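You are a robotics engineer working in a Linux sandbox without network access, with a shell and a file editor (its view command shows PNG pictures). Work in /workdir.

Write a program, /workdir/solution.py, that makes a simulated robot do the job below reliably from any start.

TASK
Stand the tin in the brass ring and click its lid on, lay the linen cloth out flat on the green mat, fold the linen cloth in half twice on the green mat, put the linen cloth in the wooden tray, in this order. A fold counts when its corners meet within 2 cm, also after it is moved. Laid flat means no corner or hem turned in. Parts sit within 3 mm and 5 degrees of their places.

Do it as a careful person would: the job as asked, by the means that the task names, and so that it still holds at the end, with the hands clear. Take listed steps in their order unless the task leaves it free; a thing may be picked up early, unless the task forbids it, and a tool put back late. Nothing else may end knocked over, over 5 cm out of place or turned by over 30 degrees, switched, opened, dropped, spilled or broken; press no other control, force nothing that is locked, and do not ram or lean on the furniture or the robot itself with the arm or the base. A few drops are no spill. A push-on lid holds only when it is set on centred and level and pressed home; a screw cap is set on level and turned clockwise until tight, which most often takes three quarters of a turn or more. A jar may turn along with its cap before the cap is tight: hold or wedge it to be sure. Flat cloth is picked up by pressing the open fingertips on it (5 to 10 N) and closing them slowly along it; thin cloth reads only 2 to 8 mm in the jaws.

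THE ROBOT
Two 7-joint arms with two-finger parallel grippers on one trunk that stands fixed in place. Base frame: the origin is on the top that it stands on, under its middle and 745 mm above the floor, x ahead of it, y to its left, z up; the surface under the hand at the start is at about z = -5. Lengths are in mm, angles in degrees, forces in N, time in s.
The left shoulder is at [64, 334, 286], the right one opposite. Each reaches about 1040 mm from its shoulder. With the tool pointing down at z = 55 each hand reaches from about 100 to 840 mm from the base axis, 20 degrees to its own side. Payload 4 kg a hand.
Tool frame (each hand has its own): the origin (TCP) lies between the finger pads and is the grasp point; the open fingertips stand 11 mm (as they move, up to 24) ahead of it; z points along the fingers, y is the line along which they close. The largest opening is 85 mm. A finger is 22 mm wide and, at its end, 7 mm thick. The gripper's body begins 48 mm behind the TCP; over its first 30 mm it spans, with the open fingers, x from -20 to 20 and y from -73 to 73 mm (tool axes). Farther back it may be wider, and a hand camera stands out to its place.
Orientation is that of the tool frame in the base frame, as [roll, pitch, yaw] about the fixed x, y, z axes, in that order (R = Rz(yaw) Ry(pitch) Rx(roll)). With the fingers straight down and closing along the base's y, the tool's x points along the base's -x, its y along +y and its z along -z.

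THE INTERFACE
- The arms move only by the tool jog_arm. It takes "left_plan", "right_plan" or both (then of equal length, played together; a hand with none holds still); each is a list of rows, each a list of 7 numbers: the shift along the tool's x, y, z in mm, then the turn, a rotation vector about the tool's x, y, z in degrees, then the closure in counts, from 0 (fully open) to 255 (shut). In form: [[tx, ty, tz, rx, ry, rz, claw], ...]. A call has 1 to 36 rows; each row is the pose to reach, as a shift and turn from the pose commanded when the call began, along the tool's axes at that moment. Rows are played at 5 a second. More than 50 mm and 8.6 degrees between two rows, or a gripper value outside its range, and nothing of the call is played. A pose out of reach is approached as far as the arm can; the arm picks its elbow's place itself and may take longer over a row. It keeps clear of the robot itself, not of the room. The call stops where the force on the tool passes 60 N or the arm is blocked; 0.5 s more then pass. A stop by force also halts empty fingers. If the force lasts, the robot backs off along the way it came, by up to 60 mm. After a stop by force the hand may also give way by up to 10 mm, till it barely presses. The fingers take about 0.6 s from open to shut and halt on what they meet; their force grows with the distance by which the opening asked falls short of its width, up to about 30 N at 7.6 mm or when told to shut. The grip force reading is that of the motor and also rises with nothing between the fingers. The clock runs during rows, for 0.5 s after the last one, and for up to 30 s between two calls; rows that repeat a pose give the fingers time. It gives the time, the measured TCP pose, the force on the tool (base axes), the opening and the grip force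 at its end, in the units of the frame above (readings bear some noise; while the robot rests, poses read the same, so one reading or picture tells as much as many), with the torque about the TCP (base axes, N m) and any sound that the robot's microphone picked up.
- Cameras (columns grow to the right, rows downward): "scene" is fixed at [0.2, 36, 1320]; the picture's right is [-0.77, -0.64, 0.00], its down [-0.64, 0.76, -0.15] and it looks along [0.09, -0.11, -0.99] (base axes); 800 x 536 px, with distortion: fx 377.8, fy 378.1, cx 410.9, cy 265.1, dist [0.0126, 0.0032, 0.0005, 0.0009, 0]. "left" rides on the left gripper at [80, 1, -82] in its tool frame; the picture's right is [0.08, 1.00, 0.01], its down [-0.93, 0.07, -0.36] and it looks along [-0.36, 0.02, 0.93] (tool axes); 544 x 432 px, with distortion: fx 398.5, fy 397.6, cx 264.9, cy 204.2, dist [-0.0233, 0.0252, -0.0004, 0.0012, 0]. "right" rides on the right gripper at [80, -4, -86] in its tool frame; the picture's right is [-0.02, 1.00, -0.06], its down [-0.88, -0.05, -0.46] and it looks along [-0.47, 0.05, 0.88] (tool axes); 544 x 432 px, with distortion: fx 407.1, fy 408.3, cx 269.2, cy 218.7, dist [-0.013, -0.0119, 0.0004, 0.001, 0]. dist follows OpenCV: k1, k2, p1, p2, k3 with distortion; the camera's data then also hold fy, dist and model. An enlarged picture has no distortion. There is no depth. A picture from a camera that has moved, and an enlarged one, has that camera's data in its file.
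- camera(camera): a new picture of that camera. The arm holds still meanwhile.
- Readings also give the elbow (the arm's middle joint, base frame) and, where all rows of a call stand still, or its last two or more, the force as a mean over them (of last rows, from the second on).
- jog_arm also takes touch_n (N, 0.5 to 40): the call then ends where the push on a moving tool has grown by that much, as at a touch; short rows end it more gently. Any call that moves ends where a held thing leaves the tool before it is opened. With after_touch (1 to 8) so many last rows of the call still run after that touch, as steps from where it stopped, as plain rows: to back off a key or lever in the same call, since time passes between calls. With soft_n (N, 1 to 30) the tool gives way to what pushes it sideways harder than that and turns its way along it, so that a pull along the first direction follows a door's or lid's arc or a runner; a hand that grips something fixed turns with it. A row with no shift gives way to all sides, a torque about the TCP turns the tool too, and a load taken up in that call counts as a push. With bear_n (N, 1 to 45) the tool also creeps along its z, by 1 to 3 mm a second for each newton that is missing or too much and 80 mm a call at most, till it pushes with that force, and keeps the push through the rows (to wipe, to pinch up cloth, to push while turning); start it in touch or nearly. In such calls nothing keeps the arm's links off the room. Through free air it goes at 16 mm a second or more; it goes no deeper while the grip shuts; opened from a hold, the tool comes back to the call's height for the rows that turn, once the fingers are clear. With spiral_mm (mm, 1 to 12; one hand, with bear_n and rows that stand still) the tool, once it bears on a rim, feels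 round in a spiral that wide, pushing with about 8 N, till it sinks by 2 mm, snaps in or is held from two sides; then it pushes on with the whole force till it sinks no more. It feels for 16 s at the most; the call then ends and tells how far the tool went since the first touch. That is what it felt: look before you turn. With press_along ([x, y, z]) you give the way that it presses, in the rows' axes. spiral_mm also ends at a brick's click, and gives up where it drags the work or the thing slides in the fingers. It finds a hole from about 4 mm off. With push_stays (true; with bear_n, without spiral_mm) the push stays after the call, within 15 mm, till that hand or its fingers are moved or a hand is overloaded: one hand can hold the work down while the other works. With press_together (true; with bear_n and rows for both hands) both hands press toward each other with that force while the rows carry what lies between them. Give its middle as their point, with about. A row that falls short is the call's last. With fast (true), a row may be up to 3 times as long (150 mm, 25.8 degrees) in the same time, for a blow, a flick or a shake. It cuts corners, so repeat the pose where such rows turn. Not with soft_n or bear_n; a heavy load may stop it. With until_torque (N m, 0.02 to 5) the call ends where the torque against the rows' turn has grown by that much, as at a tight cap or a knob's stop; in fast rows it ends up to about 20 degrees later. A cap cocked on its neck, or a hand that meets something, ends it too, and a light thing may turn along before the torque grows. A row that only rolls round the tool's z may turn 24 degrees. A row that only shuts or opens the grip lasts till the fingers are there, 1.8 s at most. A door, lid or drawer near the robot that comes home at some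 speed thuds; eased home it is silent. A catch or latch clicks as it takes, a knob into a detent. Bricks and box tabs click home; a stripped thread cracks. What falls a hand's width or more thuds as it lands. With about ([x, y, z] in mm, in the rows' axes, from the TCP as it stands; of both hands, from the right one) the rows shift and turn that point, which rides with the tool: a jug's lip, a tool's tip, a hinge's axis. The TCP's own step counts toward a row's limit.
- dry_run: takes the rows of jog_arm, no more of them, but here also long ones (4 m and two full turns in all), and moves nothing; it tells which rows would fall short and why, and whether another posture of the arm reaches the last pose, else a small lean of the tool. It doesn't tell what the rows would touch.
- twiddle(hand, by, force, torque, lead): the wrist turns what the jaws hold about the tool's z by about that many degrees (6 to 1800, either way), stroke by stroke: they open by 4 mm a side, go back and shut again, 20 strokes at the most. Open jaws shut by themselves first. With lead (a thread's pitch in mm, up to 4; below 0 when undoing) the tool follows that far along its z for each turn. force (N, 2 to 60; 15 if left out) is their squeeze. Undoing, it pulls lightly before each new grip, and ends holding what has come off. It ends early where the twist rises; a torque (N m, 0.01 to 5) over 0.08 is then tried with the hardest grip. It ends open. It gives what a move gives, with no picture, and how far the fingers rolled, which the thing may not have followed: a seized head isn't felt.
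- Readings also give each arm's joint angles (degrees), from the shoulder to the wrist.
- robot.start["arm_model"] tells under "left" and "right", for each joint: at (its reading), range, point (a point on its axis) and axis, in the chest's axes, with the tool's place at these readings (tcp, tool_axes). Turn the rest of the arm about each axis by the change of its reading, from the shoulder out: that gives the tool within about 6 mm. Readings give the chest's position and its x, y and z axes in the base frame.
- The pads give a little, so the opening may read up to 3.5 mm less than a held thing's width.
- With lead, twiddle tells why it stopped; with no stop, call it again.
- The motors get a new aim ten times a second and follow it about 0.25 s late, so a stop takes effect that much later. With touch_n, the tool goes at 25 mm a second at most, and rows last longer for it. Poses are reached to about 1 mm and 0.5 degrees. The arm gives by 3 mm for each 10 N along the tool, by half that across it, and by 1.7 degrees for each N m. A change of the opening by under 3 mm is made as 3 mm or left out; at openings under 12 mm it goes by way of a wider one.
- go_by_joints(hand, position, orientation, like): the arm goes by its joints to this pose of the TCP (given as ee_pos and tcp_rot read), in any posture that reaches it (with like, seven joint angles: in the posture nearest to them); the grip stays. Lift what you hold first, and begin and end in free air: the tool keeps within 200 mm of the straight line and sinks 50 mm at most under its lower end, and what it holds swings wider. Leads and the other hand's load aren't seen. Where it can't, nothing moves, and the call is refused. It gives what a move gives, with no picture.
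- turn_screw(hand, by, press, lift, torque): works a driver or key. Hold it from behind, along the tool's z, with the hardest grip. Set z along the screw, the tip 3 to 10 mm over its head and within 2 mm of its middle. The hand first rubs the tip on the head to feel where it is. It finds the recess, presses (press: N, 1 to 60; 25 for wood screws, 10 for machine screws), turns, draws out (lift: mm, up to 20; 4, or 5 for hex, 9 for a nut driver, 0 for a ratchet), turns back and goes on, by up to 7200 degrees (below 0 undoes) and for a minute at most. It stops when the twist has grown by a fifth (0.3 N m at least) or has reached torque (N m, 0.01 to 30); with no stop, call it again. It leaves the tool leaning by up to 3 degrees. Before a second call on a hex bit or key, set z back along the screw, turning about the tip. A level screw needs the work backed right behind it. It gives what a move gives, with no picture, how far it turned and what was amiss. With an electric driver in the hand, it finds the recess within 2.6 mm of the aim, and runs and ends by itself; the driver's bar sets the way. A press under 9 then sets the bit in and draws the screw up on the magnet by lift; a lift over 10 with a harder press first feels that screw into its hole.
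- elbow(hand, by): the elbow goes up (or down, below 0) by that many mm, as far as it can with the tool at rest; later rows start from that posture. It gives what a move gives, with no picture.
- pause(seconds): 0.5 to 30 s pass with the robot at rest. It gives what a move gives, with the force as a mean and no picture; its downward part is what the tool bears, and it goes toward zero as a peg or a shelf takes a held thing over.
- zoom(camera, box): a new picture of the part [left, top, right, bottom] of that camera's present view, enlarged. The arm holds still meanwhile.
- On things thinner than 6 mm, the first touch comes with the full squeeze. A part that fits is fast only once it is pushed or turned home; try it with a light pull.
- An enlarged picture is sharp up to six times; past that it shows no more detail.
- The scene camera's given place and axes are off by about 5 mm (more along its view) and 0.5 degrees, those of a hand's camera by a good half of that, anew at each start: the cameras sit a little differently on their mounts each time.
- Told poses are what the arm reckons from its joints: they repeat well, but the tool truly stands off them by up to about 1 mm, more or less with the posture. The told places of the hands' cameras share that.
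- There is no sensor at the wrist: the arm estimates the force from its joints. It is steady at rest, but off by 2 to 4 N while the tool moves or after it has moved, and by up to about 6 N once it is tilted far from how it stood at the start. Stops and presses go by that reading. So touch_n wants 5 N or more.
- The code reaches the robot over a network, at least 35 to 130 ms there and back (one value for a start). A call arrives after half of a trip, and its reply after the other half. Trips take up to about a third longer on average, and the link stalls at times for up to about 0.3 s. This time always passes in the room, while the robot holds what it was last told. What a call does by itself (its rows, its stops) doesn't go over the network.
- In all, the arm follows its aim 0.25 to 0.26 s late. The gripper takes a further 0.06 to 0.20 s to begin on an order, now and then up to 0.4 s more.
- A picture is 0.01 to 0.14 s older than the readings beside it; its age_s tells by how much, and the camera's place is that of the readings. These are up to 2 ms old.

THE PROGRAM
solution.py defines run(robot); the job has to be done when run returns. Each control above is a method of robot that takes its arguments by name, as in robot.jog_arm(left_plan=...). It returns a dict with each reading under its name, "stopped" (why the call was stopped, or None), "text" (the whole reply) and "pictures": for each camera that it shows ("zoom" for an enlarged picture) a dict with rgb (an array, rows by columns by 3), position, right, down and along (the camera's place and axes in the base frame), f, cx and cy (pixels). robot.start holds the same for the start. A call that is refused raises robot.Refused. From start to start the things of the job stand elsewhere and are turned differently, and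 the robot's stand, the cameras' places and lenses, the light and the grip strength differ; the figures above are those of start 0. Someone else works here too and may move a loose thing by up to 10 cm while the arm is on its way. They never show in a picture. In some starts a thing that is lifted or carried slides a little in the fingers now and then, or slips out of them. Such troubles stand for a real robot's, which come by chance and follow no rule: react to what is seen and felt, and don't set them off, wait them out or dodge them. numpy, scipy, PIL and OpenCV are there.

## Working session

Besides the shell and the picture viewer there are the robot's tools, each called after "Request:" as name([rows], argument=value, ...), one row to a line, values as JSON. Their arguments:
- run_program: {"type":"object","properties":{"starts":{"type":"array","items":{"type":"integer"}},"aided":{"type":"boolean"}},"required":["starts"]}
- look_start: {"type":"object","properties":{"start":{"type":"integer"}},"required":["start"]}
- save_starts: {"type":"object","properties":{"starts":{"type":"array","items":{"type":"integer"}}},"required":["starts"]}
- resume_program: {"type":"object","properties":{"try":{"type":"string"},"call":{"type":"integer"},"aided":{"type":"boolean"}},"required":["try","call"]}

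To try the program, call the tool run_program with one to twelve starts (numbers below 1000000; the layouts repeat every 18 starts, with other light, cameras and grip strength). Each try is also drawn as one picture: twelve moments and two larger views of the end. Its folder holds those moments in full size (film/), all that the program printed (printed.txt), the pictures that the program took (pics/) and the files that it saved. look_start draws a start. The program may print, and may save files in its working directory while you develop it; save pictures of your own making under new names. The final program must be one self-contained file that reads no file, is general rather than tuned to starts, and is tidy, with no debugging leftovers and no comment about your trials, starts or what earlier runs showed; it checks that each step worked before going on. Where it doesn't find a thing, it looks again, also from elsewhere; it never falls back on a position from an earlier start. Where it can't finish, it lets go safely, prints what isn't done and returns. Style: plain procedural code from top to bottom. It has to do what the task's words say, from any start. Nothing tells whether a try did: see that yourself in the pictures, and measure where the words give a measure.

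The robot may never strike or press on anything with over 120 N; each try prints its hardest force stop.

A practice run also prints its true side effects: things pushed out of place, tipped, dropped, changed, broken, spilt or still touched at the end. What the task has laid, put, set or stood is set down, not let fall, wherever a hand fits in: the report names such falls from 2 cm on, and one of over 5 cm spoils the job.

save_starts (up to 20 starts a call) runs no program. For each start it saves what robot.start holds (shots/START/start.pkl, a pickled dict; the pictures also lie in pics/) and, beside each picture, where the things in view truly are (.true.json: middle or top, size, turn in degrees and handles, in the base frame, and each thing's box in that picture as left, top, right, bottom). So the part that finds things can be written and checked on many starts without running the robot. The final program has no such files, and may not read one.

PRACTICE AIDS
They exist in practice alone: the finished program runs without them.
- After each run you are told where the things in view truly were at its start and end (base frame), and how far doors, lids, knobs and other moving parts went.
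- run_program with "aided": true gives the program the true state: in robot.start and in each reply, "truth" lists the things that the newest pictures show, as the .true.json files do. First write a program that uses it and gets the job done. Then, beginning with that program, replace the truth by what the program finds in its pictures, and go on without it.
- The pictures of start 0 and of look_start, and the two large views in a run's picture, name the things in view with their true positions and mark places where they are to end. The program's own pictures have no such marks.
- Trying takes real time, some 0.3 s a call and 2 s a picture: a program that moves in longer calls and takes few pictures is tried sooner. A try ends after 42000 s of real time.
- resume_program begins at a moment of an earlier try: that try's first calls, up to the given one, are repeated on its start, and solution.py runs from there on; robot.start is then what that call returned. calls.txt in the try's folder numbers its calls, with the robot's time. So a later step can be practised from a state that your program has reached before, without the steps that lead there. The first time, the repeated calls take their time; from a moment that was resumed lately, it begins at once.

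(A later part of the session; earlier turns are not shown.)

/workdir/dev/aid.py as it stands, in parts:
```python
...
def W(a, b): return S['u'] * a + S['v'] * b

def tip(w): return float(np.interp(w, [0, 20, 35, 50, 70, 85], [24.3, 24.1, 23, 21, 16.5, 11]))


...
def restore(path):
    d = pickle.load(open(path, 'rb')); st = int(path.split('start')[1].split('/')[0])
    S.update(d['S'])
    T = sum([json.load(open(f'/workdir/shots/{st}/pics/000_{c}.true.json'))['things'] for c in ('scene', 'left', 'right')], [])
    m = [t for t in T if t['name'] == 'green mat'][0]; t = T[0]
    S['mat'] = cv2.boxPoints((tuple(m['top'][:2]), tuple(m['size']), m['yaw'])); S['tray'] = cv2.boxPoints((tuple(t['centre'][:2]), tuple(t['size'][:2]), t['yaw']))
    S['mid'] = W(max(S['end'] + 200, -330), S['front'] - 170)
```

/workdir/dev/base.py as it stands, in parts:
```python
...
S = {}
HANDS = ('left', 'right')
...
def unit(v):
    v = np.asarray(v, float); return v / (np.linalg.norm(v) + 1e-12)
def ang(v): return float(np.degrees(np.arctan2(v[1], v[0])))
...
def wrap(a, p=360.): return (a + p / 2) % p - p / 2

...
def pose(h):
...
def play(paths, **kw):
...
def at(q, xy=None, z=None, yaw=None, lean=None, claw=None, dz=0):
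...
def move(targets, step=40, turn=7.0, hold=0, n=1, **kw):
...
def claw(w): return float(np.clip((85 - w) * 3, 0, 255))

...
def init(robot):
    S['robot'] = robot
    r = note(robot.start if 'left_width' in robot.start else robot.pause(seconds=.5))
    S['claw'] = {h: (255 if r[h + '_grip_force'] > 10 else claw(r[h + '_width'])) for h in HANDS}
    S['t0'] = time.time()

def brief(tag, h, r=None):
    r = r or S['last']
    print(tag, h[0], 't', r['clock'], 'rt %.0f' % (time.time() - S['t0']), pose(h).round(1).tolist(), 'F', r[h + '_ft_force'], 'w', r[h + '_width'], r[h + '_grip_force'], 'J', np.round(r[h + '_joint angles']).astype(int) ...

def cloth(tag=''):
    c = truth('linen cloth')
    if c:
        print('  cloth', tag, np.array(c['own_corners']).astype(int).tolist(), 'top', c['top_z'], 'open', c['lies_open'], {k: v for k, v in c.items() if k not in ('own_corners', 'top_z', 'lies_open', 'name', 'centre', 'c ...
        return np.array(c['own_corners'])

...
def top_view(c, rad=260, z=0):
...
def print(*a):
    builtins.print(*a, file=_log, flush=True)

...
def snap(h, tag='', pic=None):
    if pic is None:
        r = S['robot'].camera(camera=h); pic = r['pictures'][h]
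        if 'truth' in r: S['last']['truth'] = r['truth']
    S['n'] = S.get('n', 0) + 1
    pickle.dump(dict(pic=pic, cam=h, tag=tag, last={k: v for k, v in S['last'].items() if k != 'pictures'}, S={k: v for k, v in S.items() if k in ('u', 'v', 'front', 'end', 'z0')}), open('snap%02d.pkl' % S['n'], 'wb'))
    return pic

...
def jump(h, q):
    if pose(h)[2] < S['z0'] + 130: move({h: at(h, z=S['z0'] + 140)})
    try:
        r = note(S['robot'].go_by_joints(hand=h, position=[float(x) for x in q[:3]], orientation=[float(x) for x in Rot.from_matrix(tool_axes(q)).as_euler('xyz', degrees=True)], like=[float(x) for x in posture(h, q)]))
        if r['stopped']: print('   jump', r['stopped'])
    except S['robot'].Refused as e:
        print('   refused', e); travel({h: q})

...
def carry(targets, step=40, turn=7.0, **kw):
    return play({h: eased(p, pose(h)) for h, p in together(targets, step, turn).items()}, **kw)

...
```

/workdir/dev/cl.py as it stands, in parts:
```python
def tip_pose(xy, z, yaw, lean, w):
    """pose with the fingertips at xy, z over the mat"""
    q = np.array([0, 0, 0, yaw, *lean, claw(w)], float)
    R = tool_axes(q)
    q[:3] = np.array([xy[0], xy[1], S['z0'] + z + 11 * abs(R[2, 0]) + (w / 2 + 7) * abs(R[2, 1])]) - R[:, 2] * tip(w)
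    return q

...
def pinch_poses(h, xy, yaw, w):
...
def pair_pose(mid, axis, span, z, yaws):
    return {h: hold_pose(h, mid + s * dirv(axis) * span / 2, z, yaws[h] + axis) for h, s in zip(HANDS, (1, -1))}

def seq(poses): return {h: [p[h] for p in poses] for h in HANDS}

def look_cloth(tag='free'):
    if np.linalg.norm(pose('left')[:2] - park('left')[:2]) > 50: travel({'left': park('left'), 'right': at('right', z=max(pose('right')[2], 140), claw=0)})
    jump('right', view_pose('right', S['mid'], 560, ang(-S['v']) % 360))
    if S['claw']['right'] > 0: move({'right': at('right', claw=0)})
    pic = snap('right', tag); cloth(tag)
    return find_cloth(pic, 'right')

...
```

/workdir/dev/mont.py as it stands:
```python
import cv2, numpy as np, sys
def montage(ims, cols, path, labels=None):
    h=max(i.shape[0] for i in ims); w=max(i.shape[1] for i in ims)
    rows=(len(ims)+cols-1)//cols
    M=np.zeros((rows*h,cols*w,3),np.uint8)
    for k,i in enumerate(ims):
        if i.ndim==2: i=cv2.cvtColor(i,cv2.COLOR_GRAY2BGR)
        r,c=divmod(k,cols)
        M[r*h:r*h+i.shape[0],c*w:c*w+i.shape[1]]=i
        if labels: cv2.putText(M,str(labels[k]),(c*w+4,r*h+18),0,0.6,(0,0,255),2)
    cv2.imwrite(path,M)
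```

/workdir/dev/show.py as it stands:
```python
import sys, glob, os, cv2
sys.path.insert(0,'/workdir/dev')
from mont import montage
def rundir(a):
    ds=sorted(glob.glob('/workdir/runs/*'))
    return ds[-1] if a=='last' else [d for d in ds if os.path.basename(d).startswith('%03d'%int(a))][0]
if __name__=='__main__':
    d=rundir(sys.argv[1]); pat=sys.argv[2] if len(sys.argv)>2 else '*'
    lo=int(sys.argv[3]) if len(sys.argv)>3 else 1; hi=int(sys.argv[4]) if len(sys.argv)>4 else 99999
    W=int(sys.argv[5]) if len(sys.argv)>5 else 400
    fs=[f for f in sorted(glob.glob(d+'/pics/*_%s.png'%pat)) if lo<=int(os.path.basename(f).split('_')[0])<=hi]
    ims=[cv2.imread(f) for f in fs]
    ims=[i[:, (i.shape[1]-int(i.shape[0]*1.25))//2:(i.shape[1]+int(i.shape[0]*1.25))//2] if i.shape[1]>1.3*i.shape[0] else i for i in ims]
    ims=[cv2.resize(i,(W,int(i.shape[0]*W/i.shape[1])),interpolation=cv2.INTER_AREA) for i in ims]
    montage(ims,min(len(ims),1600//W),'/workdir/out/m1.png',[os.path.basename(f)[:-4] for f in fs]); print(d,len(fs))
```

View /workdir/out/m1.png

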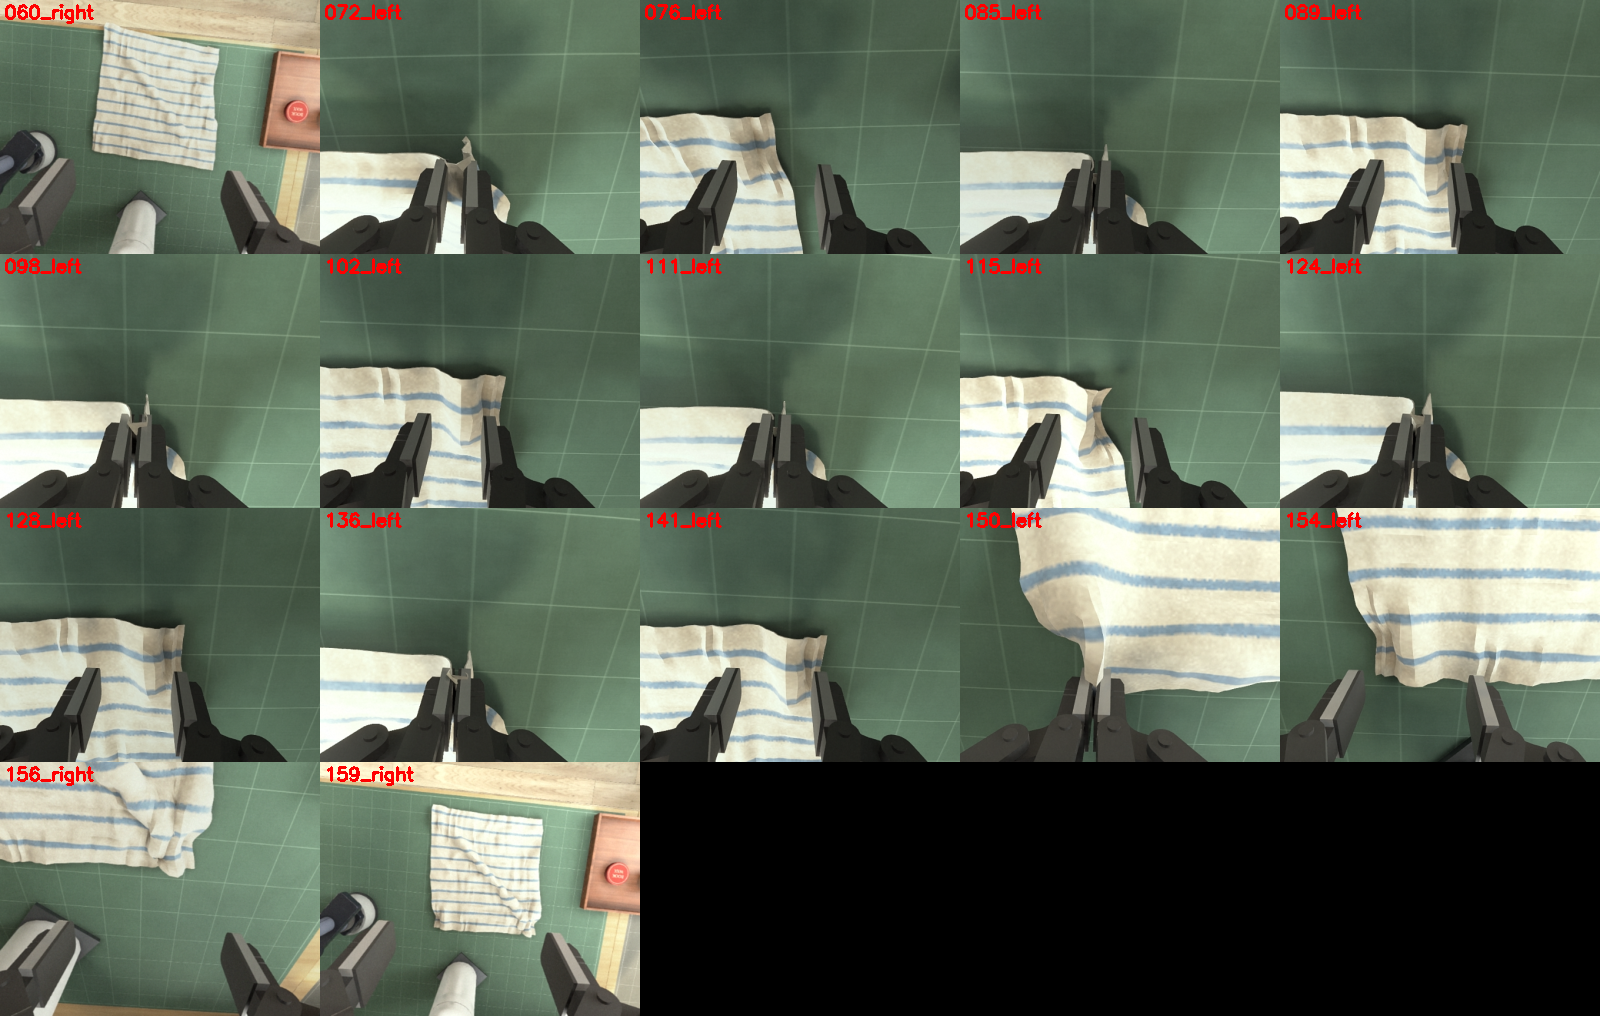

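```bash
cd /workdir; cat > dev/cl2.py <<'E'
def best_pose(h, g, yaw, w):
    return min(pinch_poses(h, g, yaw, w), key=lambda q: abs(q[3] - (120 if h == 'left' else 190)))

def set_down(goals):
    for h in sorted(goals, key=lambda h: h != 'right'): jump(h, at(goals[h], z=S['z0'] + 130))
    move({h: [at(q, dz=40), at(q, dz=20), at(q, dz=7)] for h, q in goals.items()}, step=25)
    for h in goals:
        move({h: at(goals[h], dz=-7)}, step=2, touch_n=5); brief('down', h)

def pinch(goals, n=6, press=1.8):
    set_down(goals)
    paths = {}
    for h, q in goals.items():
        w = 85 - q[6] / 3
        paths[h] = [at(h, dz=tip(x) - tip(w) - press, claw=claw(x)) for x in [w, w, *np.linspace(w, 0, n + 1)[1:], 0, 0]]
    play(paths)
    for h in goals: brief('pinch', h)

def slide(pts, to, press=1.0):
    goals = {h: best_pose(h, pts[h], ang(S['u']), 0) for h in pts}
    ends = {h: best_pose(h, to[h], ang(S['u']), 0) for h in pts}
    for h in pts: goals[h] = tip_pose(pts[h], 0, ends[h][3], ends[h][4:6], 0)
    set_down(goals)
    carry({h: [at(h, dz=-press), at(h, dz=-press), at(h, dz=-press), at(h, ends[h][:2], dz=-press)] for h in pts}, step=10)
    for h in goals: brief('slid', h)
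    move({h: [at(h, dz=3), at(h, dz=40)] for h in pts}, step=20, n=2)

def tent(pl, pr, w, height, v0, v1, z1, slack=4):
    u, v, F = S['u'], S['v'], S['front']
    axis = ang(pl - pr)
    goals = {'left': best_pose('left', pl, axis, w), 'right': best_pose('right', pr, axis, w)}
    pinch(goals)
    span = np.linalg.norm(pl - pr) - slack; mid = (pl + pr) / 2
    yaws = {h: goals[h][3] - axis for h in HANDS}; turn = wrap(ang(u) - axis)
    uc = S['mid'] @ u
    air = W(uc, F - 200)
    carry(seq([pair_pose(mid, axis, span, 30, yaws), pair_pose(air, axis + turn, span, height, yaws)]), step=25)
    for h in HANDS: brief('up', h)
    top_view(air)
    carry(seq([pair_pose(W(uc, b), axis + turn, span, z, yaws) for b, z in ((v0, height), (min(v0 + height, v1 - 20), z1 + 10), (v1, z1))]), step=25)
    for h in HANDS: brief('laid', h)
    top_view(air); cloth('laid')
    move({h: at(h, claw=claw(30)) for h in HANDS}, n=2, hold=1)
    move({h: at(h, pose(h)[:2] + u * s * 30, dz=15) for h, s in zip(HANDS, (1, -1))}, step=15)
E
cat > dev/e9.py <<'E'
def run(robot):
    init(robot); restore('/workdir/runs/006_start14/snap02.pkl')
    u, v, F = S['u'], S['v'], S['front']
    snap('right', 'free'); D, C, B, A = cloth()[:, :2]
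    e = unit(A - D); f = np.array([e[1], -e[0]])
    tent(A - e * 12 + f * 33, D + e * 12 + f * 33, 42, 330, F - 300, F + 75, 15)
    look_cloth(); D, C, B, A = cloth()[:, :2]
    e = unit(B - C); f = np.array([e[1], -e[0]])
    uc = S['mid'] @ u; span = np.linalg.norm(B - C) - 36
    slide({'left': B - e * 18 + f * 15, 'right': C + e * 18 + f * 15}, {'left': W(uc + span / 2, F - 340), 'right': W(uc - span / 2, F - 340)})
    look_cloth(); D, C, B, A = cloth()[:, :2]
    e = unit(A + B - C - D)
    tent((A + B) / 2 - e * 13, (C + D) / 2 + e * 13, 42, 175, F - 290, F - 70, 6)
    look_cloth()
E
cat dev/base.py dev/vis.py dev/aid.py dev/cl.py dev/cl2.py dev/e9.py > solution.py
```

```text
(no output)
```

Request:
resume_program(try="runs/008_start14", call=44, aided=true)

```text
start 14: the program ran to its end; ended at 225 s after 43 calls; force stops 0; side effects: none; picture: runs/010_start14/film.png
truly, at the start (base frame, mm): wooden tray middle [628.0, -475.0, 7.0], turned 128.0 degrees; wax tin middle [608.0, -502.0, 17.0], turned 128.0 degrees; tin lid middle [560.0, -424.0, 7.0], turned 128.0 degrees; linen cloth middle [424.0, -641.0, 14.0], its own corners [[449.0, -617.0, -5.0], [435.0, -523.0, 13.0], [332.0, -717.0, -5.0], [484.0, -691.0, -5.0]], 27% lying open; green mat top [120.0, -165.0, -6.0], turned 129.0 degrees; wooden tray top [603.0, -443.0, 1.0], turned 128.0 degrees; letter i block middle [537.0, -673.0, 5.0], turned 84.0 degrees; wooden reglet middle [556.0, -779.0, 4.0], turned 129.0 degrees; spring quoin middle [439.0, -847.0, 11.0], turned -180.0 degrees; metal furniture bar middle [533.0, -862.0, 5.0], turned 114.0 degrees; star block middle [679.0, -723.0, 7.0], turned 141.0 degrees; letter b block middle [673.0, -828.0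, 6.0], turned 89.0 degrees
truly, at the end (base frame, mm): wooden tray middle [628.0, -475.0, 7.0], turned 128.0 degrees; wax tin middle [608.0, -502.0, 17.0], turned 128.0 degrees; tin lid middle [560.0, -424.0, 7.0], turned 128.0 degrees; linen cloth middle [353.0, -140.0, -4.0], its own corners [[403.0, -320.0, -5.0], [397.0, -318.0, -5.0], [188.0, -59.0, -3.0], [192.0, -58.0, -5.0]], 50% lying open; green mat top [120.0, -165.0, -6.0], turned 129.0 degrees; wooden tray top [603.0, -443.0, 1.0], turned 128.0 degrees
```

```bash
cd /workdir; d=$(ls -d runs/* | tail -1); cut -c1-170 $d/log.txt; python3 dev/show.py last '[zr]*' 1 999 400
```

```text
  cloth  [[296, -383, -4], [517, -138, -5], [376, 84, -5], [107, -108, -5]] top 13.0 open 0.9 {}
down l t 124.2 rt 12 [141.1, -99.3, 18.0, 124.6, -0.1, -0.2, 129.0] F [-0.2, 0.0, 2.3] w 42.5 0.1 J [79, 42, 0, 108, 0, 30, -24]
down r t 125.6 rt 15 [317.8, -356.1, 18.9, 124.4, -2.1, 3.1, 129.0] F [0.9, -0.2, 1.0] w 41.4 0.2 J [-11, 33, -2, 139, -9, 11, -37]
pinch l t 130.7 rt 28 [140.8, -99.7, 20.0, 124.7, -0.1, -0.4, 255.0] F [1.6, -0.9, 4.1] w 1.9 31.7 J [79, 41, 0, 109, 0, 30, -24]
pinch r t 130.7 rt 28 [317.1, -356.0, 20.7, 124.3, -2.1, 3.2, 255.0] F [0.2, -0.3, 5.6] w 1.9 30.9 J [-11, 33, -2, 139, -9, 11, -37]
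up l t 135.1 rt 41 [212.6, -56.4, 347.5, 128.7, 0.1, 0.3, 255.0] F [-0.7, 0.9, 1.3] w 1.9 32.2 J [69, 14, 0, 82, 0, 84, -17]
up r t 135.1 rt 41 [405.1, -293.2, 347.0, 129.2, -0.0, -0.3, 255.0] F [1.2, 0.4, -0.6] w 1.9 30.7 J [12, 5, 6, 94, 0, 81, -56]
laid l t 141.7 rt 62 [424.8, 115.9, 31.7, 129.3, -0.2, -0.1, 255.0] F [-2.2, -0.1, 1.8] w 1.9 32.1 J [32, 39, 2, 111, -3, 30, 24]
laid r t 141.7 rt 62 [617.9, -119.2, 33.2, 129.2, -0.2, 0.4, 255.0] F [-0.2, 0.6, 0.2] w 1.9 30.8 J [22, 55, 4, 72, -5, 54, -68]
  cloth laid [[620, -133, -7], [418, -297, -5], [208, -46, -5], [414, 122, -9]] top 23.0 open 0.81 {}
  cloth free [[588, -173, -153], [432, -289, -5], [236, -26, -5], [394, 79, -159]] top 1.0 open 0.55 {}
  cloth  [[588, -173, -153], [432, -289, -5], [236, -26, -5], [394, 79, -159]] top 1.0 open 0.55 {}
down l t 164.3 rt 90 [258.7, -31.2, 19.7, 129.3, -0.1, 0.2, 255.0] F [-0.4, -0.2, 1.6] w 0.0 26.0 J [61, 40, 0, 113, 0, 27, -10]
down r t 166.1 rt 94 [434.4, -267.9, 21.1, 128.7, -4.2, 4.6, 255.0] F [0.3, 0.6, 0.4] w 0.0 24.0 J [5, 39, -1, 116, -9, 29, -48]
slid l t 172.1 rt 112 [107.5, -149.5, 19.5, 129.3, -0.1, 0.1, 255.0] F [2.7, 0.8, 5.4] w 0.0 25.5 J [86, 45, 2, 99, -3, 36, -31]
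slid r t 172.1 rt 112 [294.0, -378.4, 20.5, 128.8, -3.8, 4.6, 255.0] F [1.8, 1.0, 5.8] w 0.0 23.8 J [-20, 33, -4, 140, -6, 12, -30]
  cloth free [[557, -195, -5], [291, -399, -5], [86, -144, -5], [347, 66, -3]] top -1.0 open 0.99 {}
  cloth  [[557, -195, -5], [291, -399, -5], [86, -144, -5], [347, 66, -3]] top -1.0 open 0.99 {}
down l t 192.0 rt 131 [224.5, -49.8, 17.9, 128.9, 0.0, 0.0, 129.0] F [-3.0, -0.9, 2.8] w 42.5 0.2 J [67, 40, 0, 113, -1, 27, -15]
down r t 193.6 rt 135 [415.7, -286.5, 18.8, 128.8, -0.2, -0.1, 129.0] F [-0.5, 0.8, 0.7] w 42.2 0.1 J [8, 37, 1, 123, -2, 20, -57]
pinch l t 206.6 rt 163 [224.7, -50.3, 19.8, 129.0, 0.0, 0.1, 255.0] F [-0.9, -1.6, 3.6] w 1.9 25.8 J [67, 40, 0, 113, -1, 28, -15]
pinch r t 206.6 rt 163 [416.4, -285.9, 20.1, 128.8, -0.1, -0.1, 255.0] F [-1.1, 0.4, 4.3] w 1.9 29.9 J [8, 36, 1, 123, -2, 20, -56]
up l t 209.6 rt 175 [213.2, -56.6, 192.1, 128.9, 0.0, 0.0, 255.0] F [-0.6, 0.9, -0.1] w 1.9 26.0 J [68, 22, 0, 102, 0, 56, -17]
up r t 209.6 rt 175 [402.4, -292.3, 192.6, 128.8, -0.1, -0.1, 255.0] F [0.3, 0.0, -0.3] w 1.9 30.2 J [8, 13, 2, 115, -1, 52, -57]
laid l t 214.4 rt 195 [314.8, 23.2, 23.9, 129.0, -0.2, -0.3, 255.0] F [-1.2, 0.7, 2.0] w 1.9 25.5 J [48, 38, -3, 116, 3, 26, -2]
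laid r t 214.4 rt 195 [504.1, -209.8, 24.5, 129.3, -0.0, -0.0, 255.0] F [1.1, -0.4, 0.3] w 1.9 29.9 J [17, 43, 3, 104, -4, 34, -62]
  cloth laid [[403, -320, -5], [397, -318, -5], [188, -59, -3], [192, -57, -5]] top 16.0 open 0.48 {}
  cloth free [[403, -320, -5], [397, -318, -5], [188, -59, -3], [192, -58, -5]] top 7.0 open 0.5 {}
/workdir/runs/010_start14 10
```

View /workdir/out/m1.png

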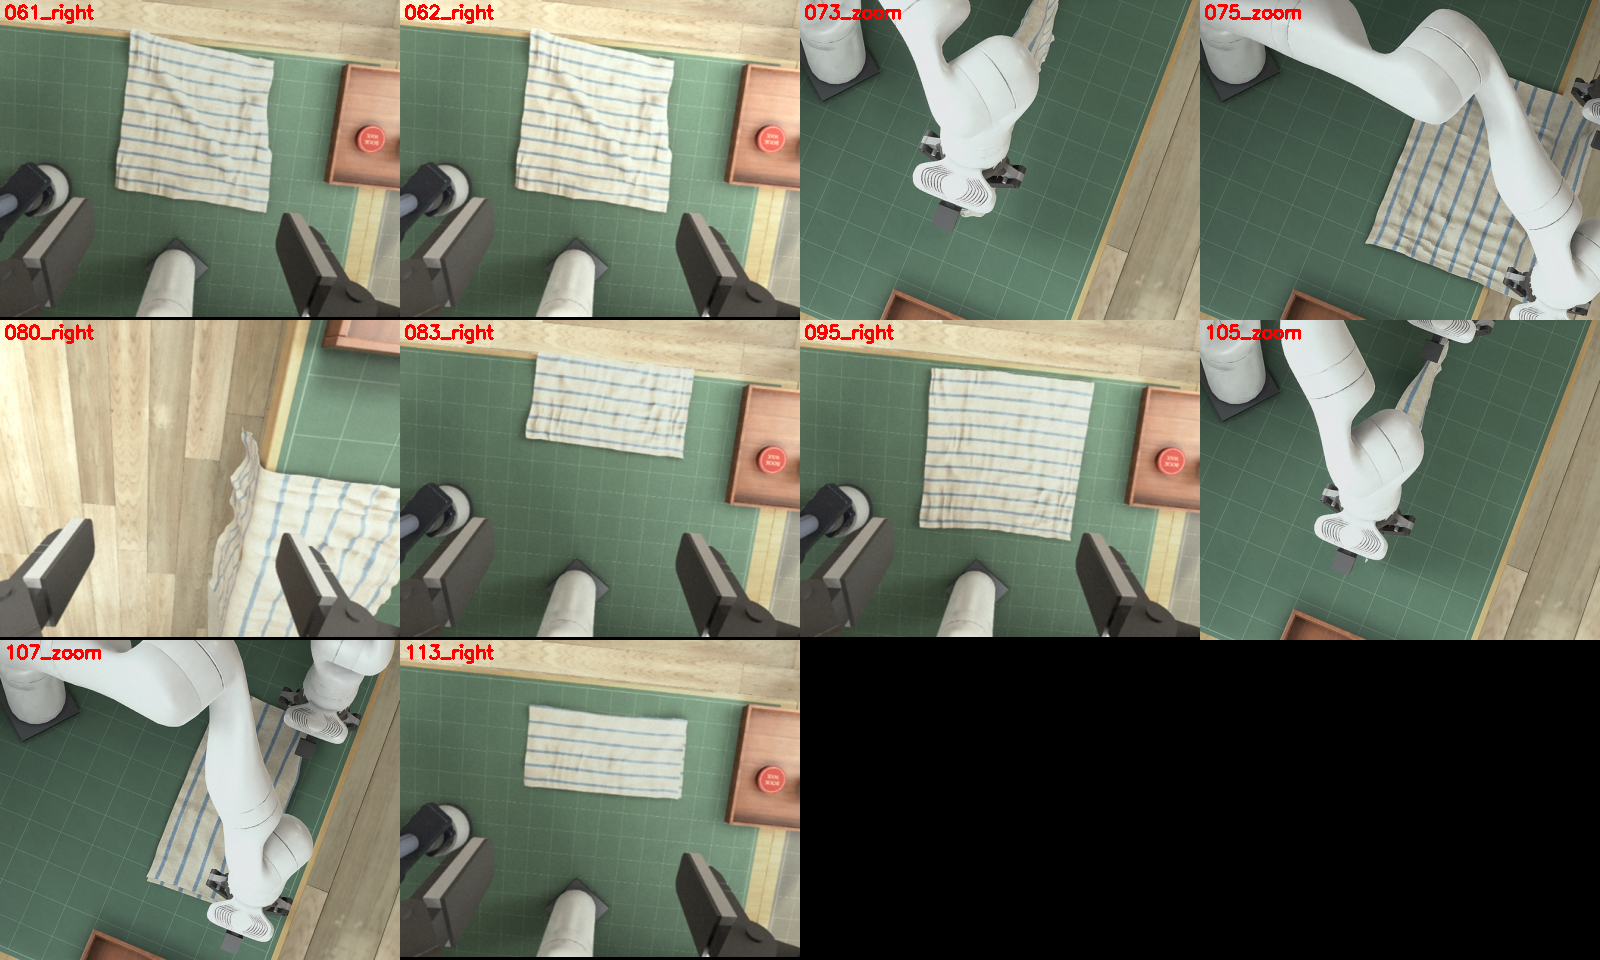

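```bash
cd /workdir; tail -18 runs/010_start14/calls.txt | cut -c1-100 | paste - - -
cat > dev/e10.py <<'E'
def run(robot):
    init(robot); restore('/workdir/runs/006_start14/snap02.pkl')
    u, v, F = S['u'], S['v'], S['front']
    snap('right', 'free'); D, C, B, A = cloth()[:, :2]
    e = unit(A + B - C - D); f = np.array([e[1], -e[0]]); m = (A + B + C + D) / 4
    yaw = ang(-f) % 360
    def both(c, z, w, span): return {'left': tip_pose(c + f * span / 2, z, yaw, -f * 16, w), 'right': tip_pose(c - f * span / 2, z, yaw, f * 0, w)}
    c = m + f * 83
    pinch(both(c, 0, 46, 136))
    carry(seq([both(c, 30, 0, 134), both(c + e * 20, 175, 0, 134)]), step=25)
    for h in HANDS: brief('up', h)
    top_view(c); cloth()
    carry(seq([both(c - e * 140, 18, 0, 134), both(c - e * 170, 8, 0, 134)]), step=25)
    top_view(c); cloth('laid')
    move({h: at(h, claw=claw(30)) for h in HANDS}, n=2, hold=1)
    move({h: at(h, pose(h)[:2] + f * s * 30, dz=15) for h, s in zip(HANDS, (1, -1))}, step=15)
    look_cloth()
E
cat dev/base.py dev/vis.py dev/aid.py dev/cl.py dev/cl2.py dev/e10.py > solution.py
```

```text
70 176.8 s jog_arm	71 179.9 s go_by_joints	72 180.0 s camera
73 184.5 s go_by_joints	74 188.8 s go_by_joints	75 190.4 s jog_arm
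76 192.0 s jog_arm	77 193.6 s jog_arm	78 206.6 s jog_arm
79 209.6 s jog_arm	80 209.7 s zoom	81 214.4 s jog_arm
82 214.5 s zoom	83 216.1 s jog_arm	84 217.3 s jog_arm
85 220.1 s jog_arm	86 224.6 s go_by_joints	87 224.7 s camera
```

Request:
resume_program(try="runs/010_start14", call=87, aided=true)

```text
start 14: the program ran to its end; ended at 262 s after 19 calls; force stops 0; side effects: none; picture: runs/011_start14/film.png
truly, at the start (base frame, mm): wooden tray middle [628.0, -475.0, 7.0], turned 128.0 degrees; wax tin middle [608.0, -502.0, 17.0], turned 128.0 degrees; tin lid middle [560.0, -424.0, 7.0], turned 128.0 degrees; linen cloth middle [424.0, -641.0, 14.0], its own corners [[449.0, -617.0, -5.0], [435.0, -523.0, 13.0], [332.0, -717.0, -5.0], [484.0, -691.0, -5.0]], 27% lying open; green mat top [120.0, -165.0, -6.0], turned 129.0 degrees; wooden tray top [603.0, -443.0, 1.0], turned 128.0 degrees; letter i block middle [537.0, -673.0, 5.0], turned 84.0 degrees; wooden reglet middle [556.0, -779.0, 4.0], turned 129.0 degrees; spring quoin middle [439.0, -847.0, 11.0], turned -180.0 degrees; metal furniture bar middle [533.0, -862.0, 5.0], turned 114.0 degrees; star block middle [679.0, -723.0, 7.0], turned 141.0 degrees; letter b block middle [673.0, -828.0, 6.0], turned 89.0 degrees
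truly, at the end (base frame, mm): wooden tray middle [628.0, -475.0, 7.0], turned 128.0 degrees; wax tin middle [608.0, -502.0, 17.0], turned 128.0 degrees; tin lid middle [560.0, -424.0, 7.0], turned 128.0 degrees; linen cloth middle [429.0, -201.0, 0.0], its own corners [[393.0, -192.0, -5.0], [318.0, -211.0, -5.0], [311.0, -207.0, -5.0], [354.0, -110.0, -5.0]], 29% lying open; green mat top [120.0, -165.0, -6.0], turned 129.0 degrees; wooden tray top [603.0, -443.0, 1.0], turned 128.0 degrees
```

```bash
cd /workdir; d=$(ls -d runs/* | tail -1); cut -c1-170 $d/log.txt; python3 dev/show.py last '[zr]*' 1 999 400
```

```text
  cloth  [[403, -320, -5], [397, -318, -5], [188, -59, -3], [192, -58, -5]] top 7.0 open 0.5 {}
down l t 239.1 rt 13 [417.8, -91.1, 19.5, 218.8, -12.6, -10.2, 117.0] F [-1.2, 0.2, 2.6] w 46.2 0.5 J [40, 53, -1, 81, -20, 50, -66]
down r t 240.7 rt 16 [307.0, -178.9, 18.8, 218.9, -0.2, 0.1, 117.0] F [0.4, 0.0, 1.0] w 45.9 0.4 J [31, 33, 0, 136, 0, 11, 8]
pinch l t 244.6 rt 28 [417.4, -90.5, 21.5, 219.3, -12.4, -10.3, 255.0] F [-0.8, 0.3, 4.7] w 2.2 29.1 J [40, 53, -1, 82, -20, 50, -66]
pinch r t 244.6 rt 28 [306.8, -178.8, 21.0, 218.9, 0.2, 0.1, 255.0] F [0.7, 1.5, 4.7] w 1.9 31.9 J [31, 33, 0, 136, 0, 11, 8]
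up l t 247.6 rt 39 [404.8, -75.2, 194.7, 218.9, -12.6, -10.2, 255.0] F [-2.9, 1.2, 3.4] w 2.2 28.7 J [41, 37, 1, 77, -18, 70, -72]
up r t 247.6 rt 39 [295.5, -163.4, 192.2, 218.8, -0.1, 0.0, 255.0] F [0.4, 0.0, -0.7] w 1.9 31.5 J [34, 7, -1, 123, 0, 50, 4]
  cloth  [[368, -165, -5], [300, -192, 22], [270, -160, 21], [330, -98, -5]] top 188.0 open 0.1 {}
  cloth laid [[392, -191, -5], [317, -210, -5], [310, -205, -5], [354, -110, -5]] top 28.0 open 0.27 {}
    {'left hand out of reach, approached as far as the arm can': 'row 1 (row 1: joint 4 at its end (1 is at the shoulder); short by 13.0 mm and 0.0 degrees)'}
  cloth free [[393, -192, -5], [318, -211, -5], [311, -207, -5], [354, -110, -5]] top 28.0 open 0.29 {}
/workdir/runs/011_start14 6
```

View /workdir/out/m1.png

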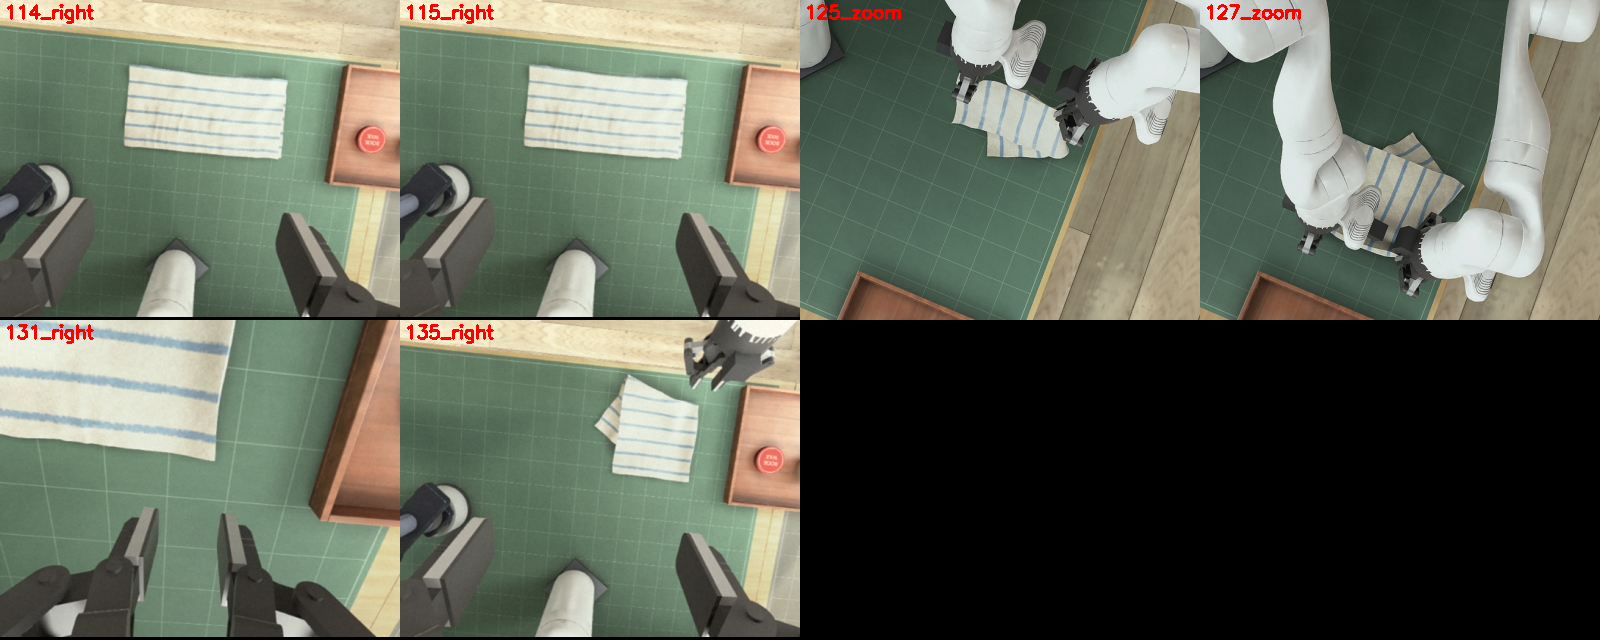

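```bash
cd /workdir; cat > dev/e11.py <<'E'
def see():
    S['last']['truth'] = S['robot'].camera(camera='scene')['truth']
    return cloth()[:, :2]
def run(robot):
    init(robot); restore('/workdir/runs/006_start14/snap02.pkl')
    u, v, F = S['u'], S['v'], S['front']
    h = 'right'; first = True
    for along, inset, turn, w, press in ((0, 14, 0, 46, 3.5), (-95, 14, 0, 46, 6), (95, 14, 0, 66, 3.5), (0, 50, 0, 60, 3.5), (-50, 22, 90, 56, 3.5)):
        D, C, B, A = see(); print('trial', along, inset, turn, w, press)
        e = unit(A + B - C - D); f = np.array([e[1], -e[0]]); m = (A + B + C + D) / 4
        q = tip_pose(m + e * along + f * inset, 0, ang(-f) % 360 - turn, [0, 0], w)
        if first: jump(h, at(q, z=130))
        first = False
        move({h: [at(q, dz=30), at(q, dz=6)]}, step=25)
        move({h: at(q, dz=-7)}, step=2, touch_n=5); down = pose(h); brief('down', h)
        move({h: at(h, dz=-press)}, hold=1); brief('press', h)
        play({h: [at(down, dz=tip(x) - tip(w) - press, claw=claw(x)) for x in np.linspace(w, 16, 6)]}); brief('half', h); robot.camera(camera=h)
        play({h: [at(down, dz=tip(x) - tip(w) - press, claw=claw(x)) for x in [12, 0, 0, 0]]}); brief('shut', h)
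        move({h: at(h, dz=30)}, step=10); brief('lift', h); robot.camera(camera=h); see()
        move({h: at(h, dz=-24)}, step=10); move({h: at(h, claw=claw(30))}, n=2, hold=1); move({h: at(h, dz=40)})
        robot.camera(camera=h)
    look_cloth()
E
cat dev/base.py dev/vis.py dev/aid.py dev/cl.py dev/cl2.py dev/e11.py > solution.py
```

```text
(no output)
```

Request:
resume_program(try="runs/010_start14", call=87, aided=true)

```text
start 14: the program ran to its end; ended at 317 s after 76 calls; force stops 0; side effects: none; picture: runs/012_start14/film.png
truly, at the start (base frame, mm): wooden tray middle [628.0, -475.0, 7.0], turned 128.0 degrees; wax tin middle [608.0, -502.0, 17.0], turned 128.0 degrees; tin lid middle [560.0, -424.0, 7.0], turned 128.0 degrees; linen cloth middle [424.0, -641.0, 14.0], its own corners [[449.0, -617.0, -5.0], [435.0, -523.0, 13.0], [332.0, -717.0, -5.0], [484.0, -691.0, -5.0]], 27% lying open; green mat top [120.0, -165.0, -6.0], turned 129.0 degrees; wooden tray top [603.0, -443.0, 1.0], turned 128.0 degrees; letter i block middle [537.0, -673.0, 5.0], turned 84.0 degrees; wooden reglet middle [556.0, -779.0, 4.0], turned 129.0 degrees; spring quoin middle [439.0, -847.0, 11.0], turned -180.0 degrees; metal furniture bar middle [533.0, -862.0, 5.0], turned 114.0 degrees; star block middle [679.0, -723.0, 7.0], turned 141.0 degrees; letter b block middle [673.0, -828.0, 6.0], turned 89.0 degrees
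truly, at the end (base frame, mm): wooden tray middle [628.0, -475.0, 7.0], turned 128.0 degrees; wax tin middle [608.0, -502.0, 17.0], turned 128.0 degrees; tin lid middle [560.0, -424.0, 7.0], turned 128.0 degrees; linen cloth middle [318.0, -163.0, -1.0], its own corners [[325.0, -328.0, -5.0], [298.0, -300.0, -5.0], [182.0, -109.0, -5.0], [183.0, -85.0, -5.0]], 43% lying open; green mat top [120.0, -165.0, -6.0], turned 129.0 degrees; wooden tray top [603.0, -443.0, 1.0], turned 128.0 degrees
```

```bash
cd /workdir; d=$(ls -d runs/* | tail -1); cut -c1-125 $d/log.txt; python3 dev/show.py last '[zr]*' 115 999 266
```

```text
  cloth  [[403, -320, -5], [397, -318, -5], [188, -59, -3], [192, -58, -5]] top 7.0 open 0.5 {}
trial 0 14 0 46 3.5
down r t 230.9 rt 6 [306.7, -179.8, 18.5, 219.0, -0.2, -0.0, 117.0] F [0.4, 0.4, 2.2] w 45.9 0.1 J [31, 33, 0, 136, 0, 11, 8]
press r t 231.9 rt 8 [306.5, -179.9, 18.2, 218.5, 0.1, 0.1, 117.0] F [0.6, 1.0, 8.9] w 45.9 0.7 J [31, 33, 0, 136, 0, 10, 7]
half r t 233.9 rt 13 [307.9, -179.3, 20.6, 219.2, -0.1, 0.1, 207.0] F [-1.2, -1.7, 18.7] w 16.3 4.2 J [31, 33, 0, 136, 1, 11,
shut r t 240.2 rt 36 [307.3, -178.5, 20.5, 219.3, -0.1, 0.2, 255.0] F [0.2, 0.4, 26.1] w 5.9 7.4 J [31, 33, 0, 136, 0, 11, 8]
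lift r t 241.8 rt 42 [304.8, -180.2, 41.3, 219.2, -0.1, -0.3, 255.0] F [0.3, 0.6, -0.6] w 1.9 31.2 J [32, 29, 0, 135, 1, 16, 
  cloth  [[395, -318, -5], [372, -309, -4], [189, -95, -4], [192, -69, -5]] top 32.0 open 0.48 {}
  cloth  [[396, -318, -5], [374, -310, -3], [188, -94, -3], [192, -69, -5]] top 12.0 open 0.48 {}
trial -95 14 0 46 6
down r t 249.0 rt 60 [359.0, -261.6, 18.5, 219.8, -0.2, 0.2, 117.0] F [1.8, -0.3, 0.5] w 46.2 0.1 J [10, 34, -2, 133, 5, 14, 
press r t 250.0 rt 63 [359.2, -261.9, 17.9, 219.7, -0.1, 0.2, 117.0] F [-0.8, -0.9, 14.4] w 47.7 3.3 J [11, 34, -2, 133, 5, 1
half r t 252.0 rt 71 [361.7, -260.9, 20.8, 219.8, 0.2, 0.2, 207.0] F [0.2, 1.1, 27.8] w 14.4 5.7 J [11, 34, -2, 132, 5, 14, 2
shut r t 258.3 rt 102 [361.9, -260.8, 20.6, 219.8, 0.2, 0.3, 255.0] F [1.0, 1.3, 42.2] w 3.3 11.8 J [10, 34, -2, 132, 5, 13, 
lift r t 259.4 rt 108 [356.5, -261.9, 34.8, 219.8, -0.6, 0.3, 255.0] F [1.5, 0.8, 0.2] w 2.2 8.2 J [10, 31, -3, 132, 5, 17, 2
  cloth  [[383, -312, -5], [366, -295, 11], [187, -91, -3], [191, -67, -5]] top 30.0 open 0.47 {}
  cloth  [[385, -318, 1], [372, -306, -5], [187, -91, -3], [191, -67, -5]] top 15.0 open 0.48 {}
trial 95 14 0 66 3.5
down r t 268.1 rt 131 [234.2, -113.6, 14.1, 219.0, -0.1, -0.1, 57.0] F [0.3, 0.9, 1.7] w 65.9 0.5 J [52, 34, 1, 138, -4, 8, -
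press r t 269.1 rt 133 [234.2, -113.5, 13.6, 219.1, 0.0, -0.0, 57.0] F [-0.2, 0.3, 9.9] w 67.3 2.6 J [52, 34, 1, 138, -4, 8, 
half r t 271.8 rt 142 [235.0, -111.4, 20.8, 219.2, 0.2, 0.1, 207.0] F [-0.4, 2.1, 16.1] w 17.8 3.7 J [52, 33, 1, 138, -4, 9, 
shut r t 273.5 rt 151 [235.9, -112.2, 21.1, 218.9, -0.0, 0.4, 255.0] F [1.7, 0.8, 26.2] w 5.2 20.9 J [51, 33, 1, 138, -4, 9, 
lift r t 274.7 rt 156 [233.3, -115.2, 41.2, 218.8, -0.3, -0.3, 255.0] F [0.5, -0.1, -0.6] w 2.2 11.4 J [52, 28, 2, 137, -4, 1
  cloth  [[358, -317, -1], [343, -302, -5], [204, -125, 9], [196, -94, -5]] top 38.0 open 0.45 {}
  cloth  [[358, -317, -1], [344, -303, -5], [192, -109, -5], [190, -85, -5]] top 20.0 open 0.46 {}
trial 0 50 0 60 3.5
down r t 282.6 rt 181 [311.1, -173.8, 15.4, 217.0, -0.0, -0.1, 75.0] F [0.9, 0.2, 0.4] w 60.3 0.4 J [32, 34, 0, 135, 0, 11, 5
press r t 283.6 rt 184 [311.1, -173.7, 14.9, 217.0, -0.0, -0.1, 75.0] F [-0.5, 0.6, 9.3] w 61.0 2.7 J [32, 34, 0, 135, 0, 11,
half r t 286.4 rt 194 [312.0, -172.6, 20.5, 216.9, 0.3, 0.1, 207.0] F [-0.9, 1.2, 16.4] w 17.0 4.8 J [32, 33, 0, 135, 0, 12, 
shut r t 288.1 rt 204 [311.4, -171.1, 20.4, 216.9, 0.0, 0.1, 255.0] F [-2.0, 4.0, 22.8] w 5.2 20.9 J [32, 33, 0, 135, 0, 12, 
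lift r t 289.8 rt 215 [309.9, -175.1, 40.8, 216.7, -0.4, -0.4, 255.0] F [0.2, 0.6, -0.5] w 3.7 31.6 J [32, 30, 0, 134, 0, 17,
  cloth  [[347, -309, -2], [329, -292, -5], [191, -120, -4], [190, -93, -5]] top 35.0 open 0.42 {}
  cloth  [[349, -312, -3], [330, -296, -5], [191, -119, -4], [190, -93, -5]] top 16.0 open 0.43 {}
trial -50 22 90 56 3.5
down r t 299.0 rt 239 [312.4, -231.6, 16.1, 126.8, -0.2, -0.0, 87.0] F [0.4, -0.4, 1.1] w 57.0 0.1 J [29, 33, 10, 140, -36, 1
press r t 300.0 rt 242 [313.6, -230.8, 15.1, 126.9, 0.2, 0.1, 87.0] F [-0.5, -0.6, 7.2] w 57.4 1.3 J [28, 34, 9, 140, -37, 9,
half r t 302.0 rt 248 [315.2, -231.0, 20.3, 126.9, 0.3, 0.1, 207.0] F [2.1, 2.3, 14.0] w 14.8 2.4 J [29, 33, 11, 140, -36, 10
shut r t 303.6 rt 254 [314.2, -231.1, 20.3, 126.9, 0.3, 0.2, 255.0] F [5.3, 2.9, 24.0] w 7.8 18.0 J [29, 32, 10, 140, -36, 10
lift r t 305.3 rt 261 [309.0, -233.2, 41.9, 126.9, -1.0, -0.5, 255.0] F [1.2, 0.1, -2.0] w 2.2 31.6 J [36, 29, 19, 139, -32, 
  cloth  [[318, -318, -5], [298, -280, 9], [182, -109, -5], [183, -85, -5]] top 51.0 open 0.41 {}
  cloth free [[325, -328, -5], [298, -300, -5], [182, -109, -5], [183, -85, -5]] top 28.0 open 0.43 {}
/workdir/runs/012_start14 18
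```

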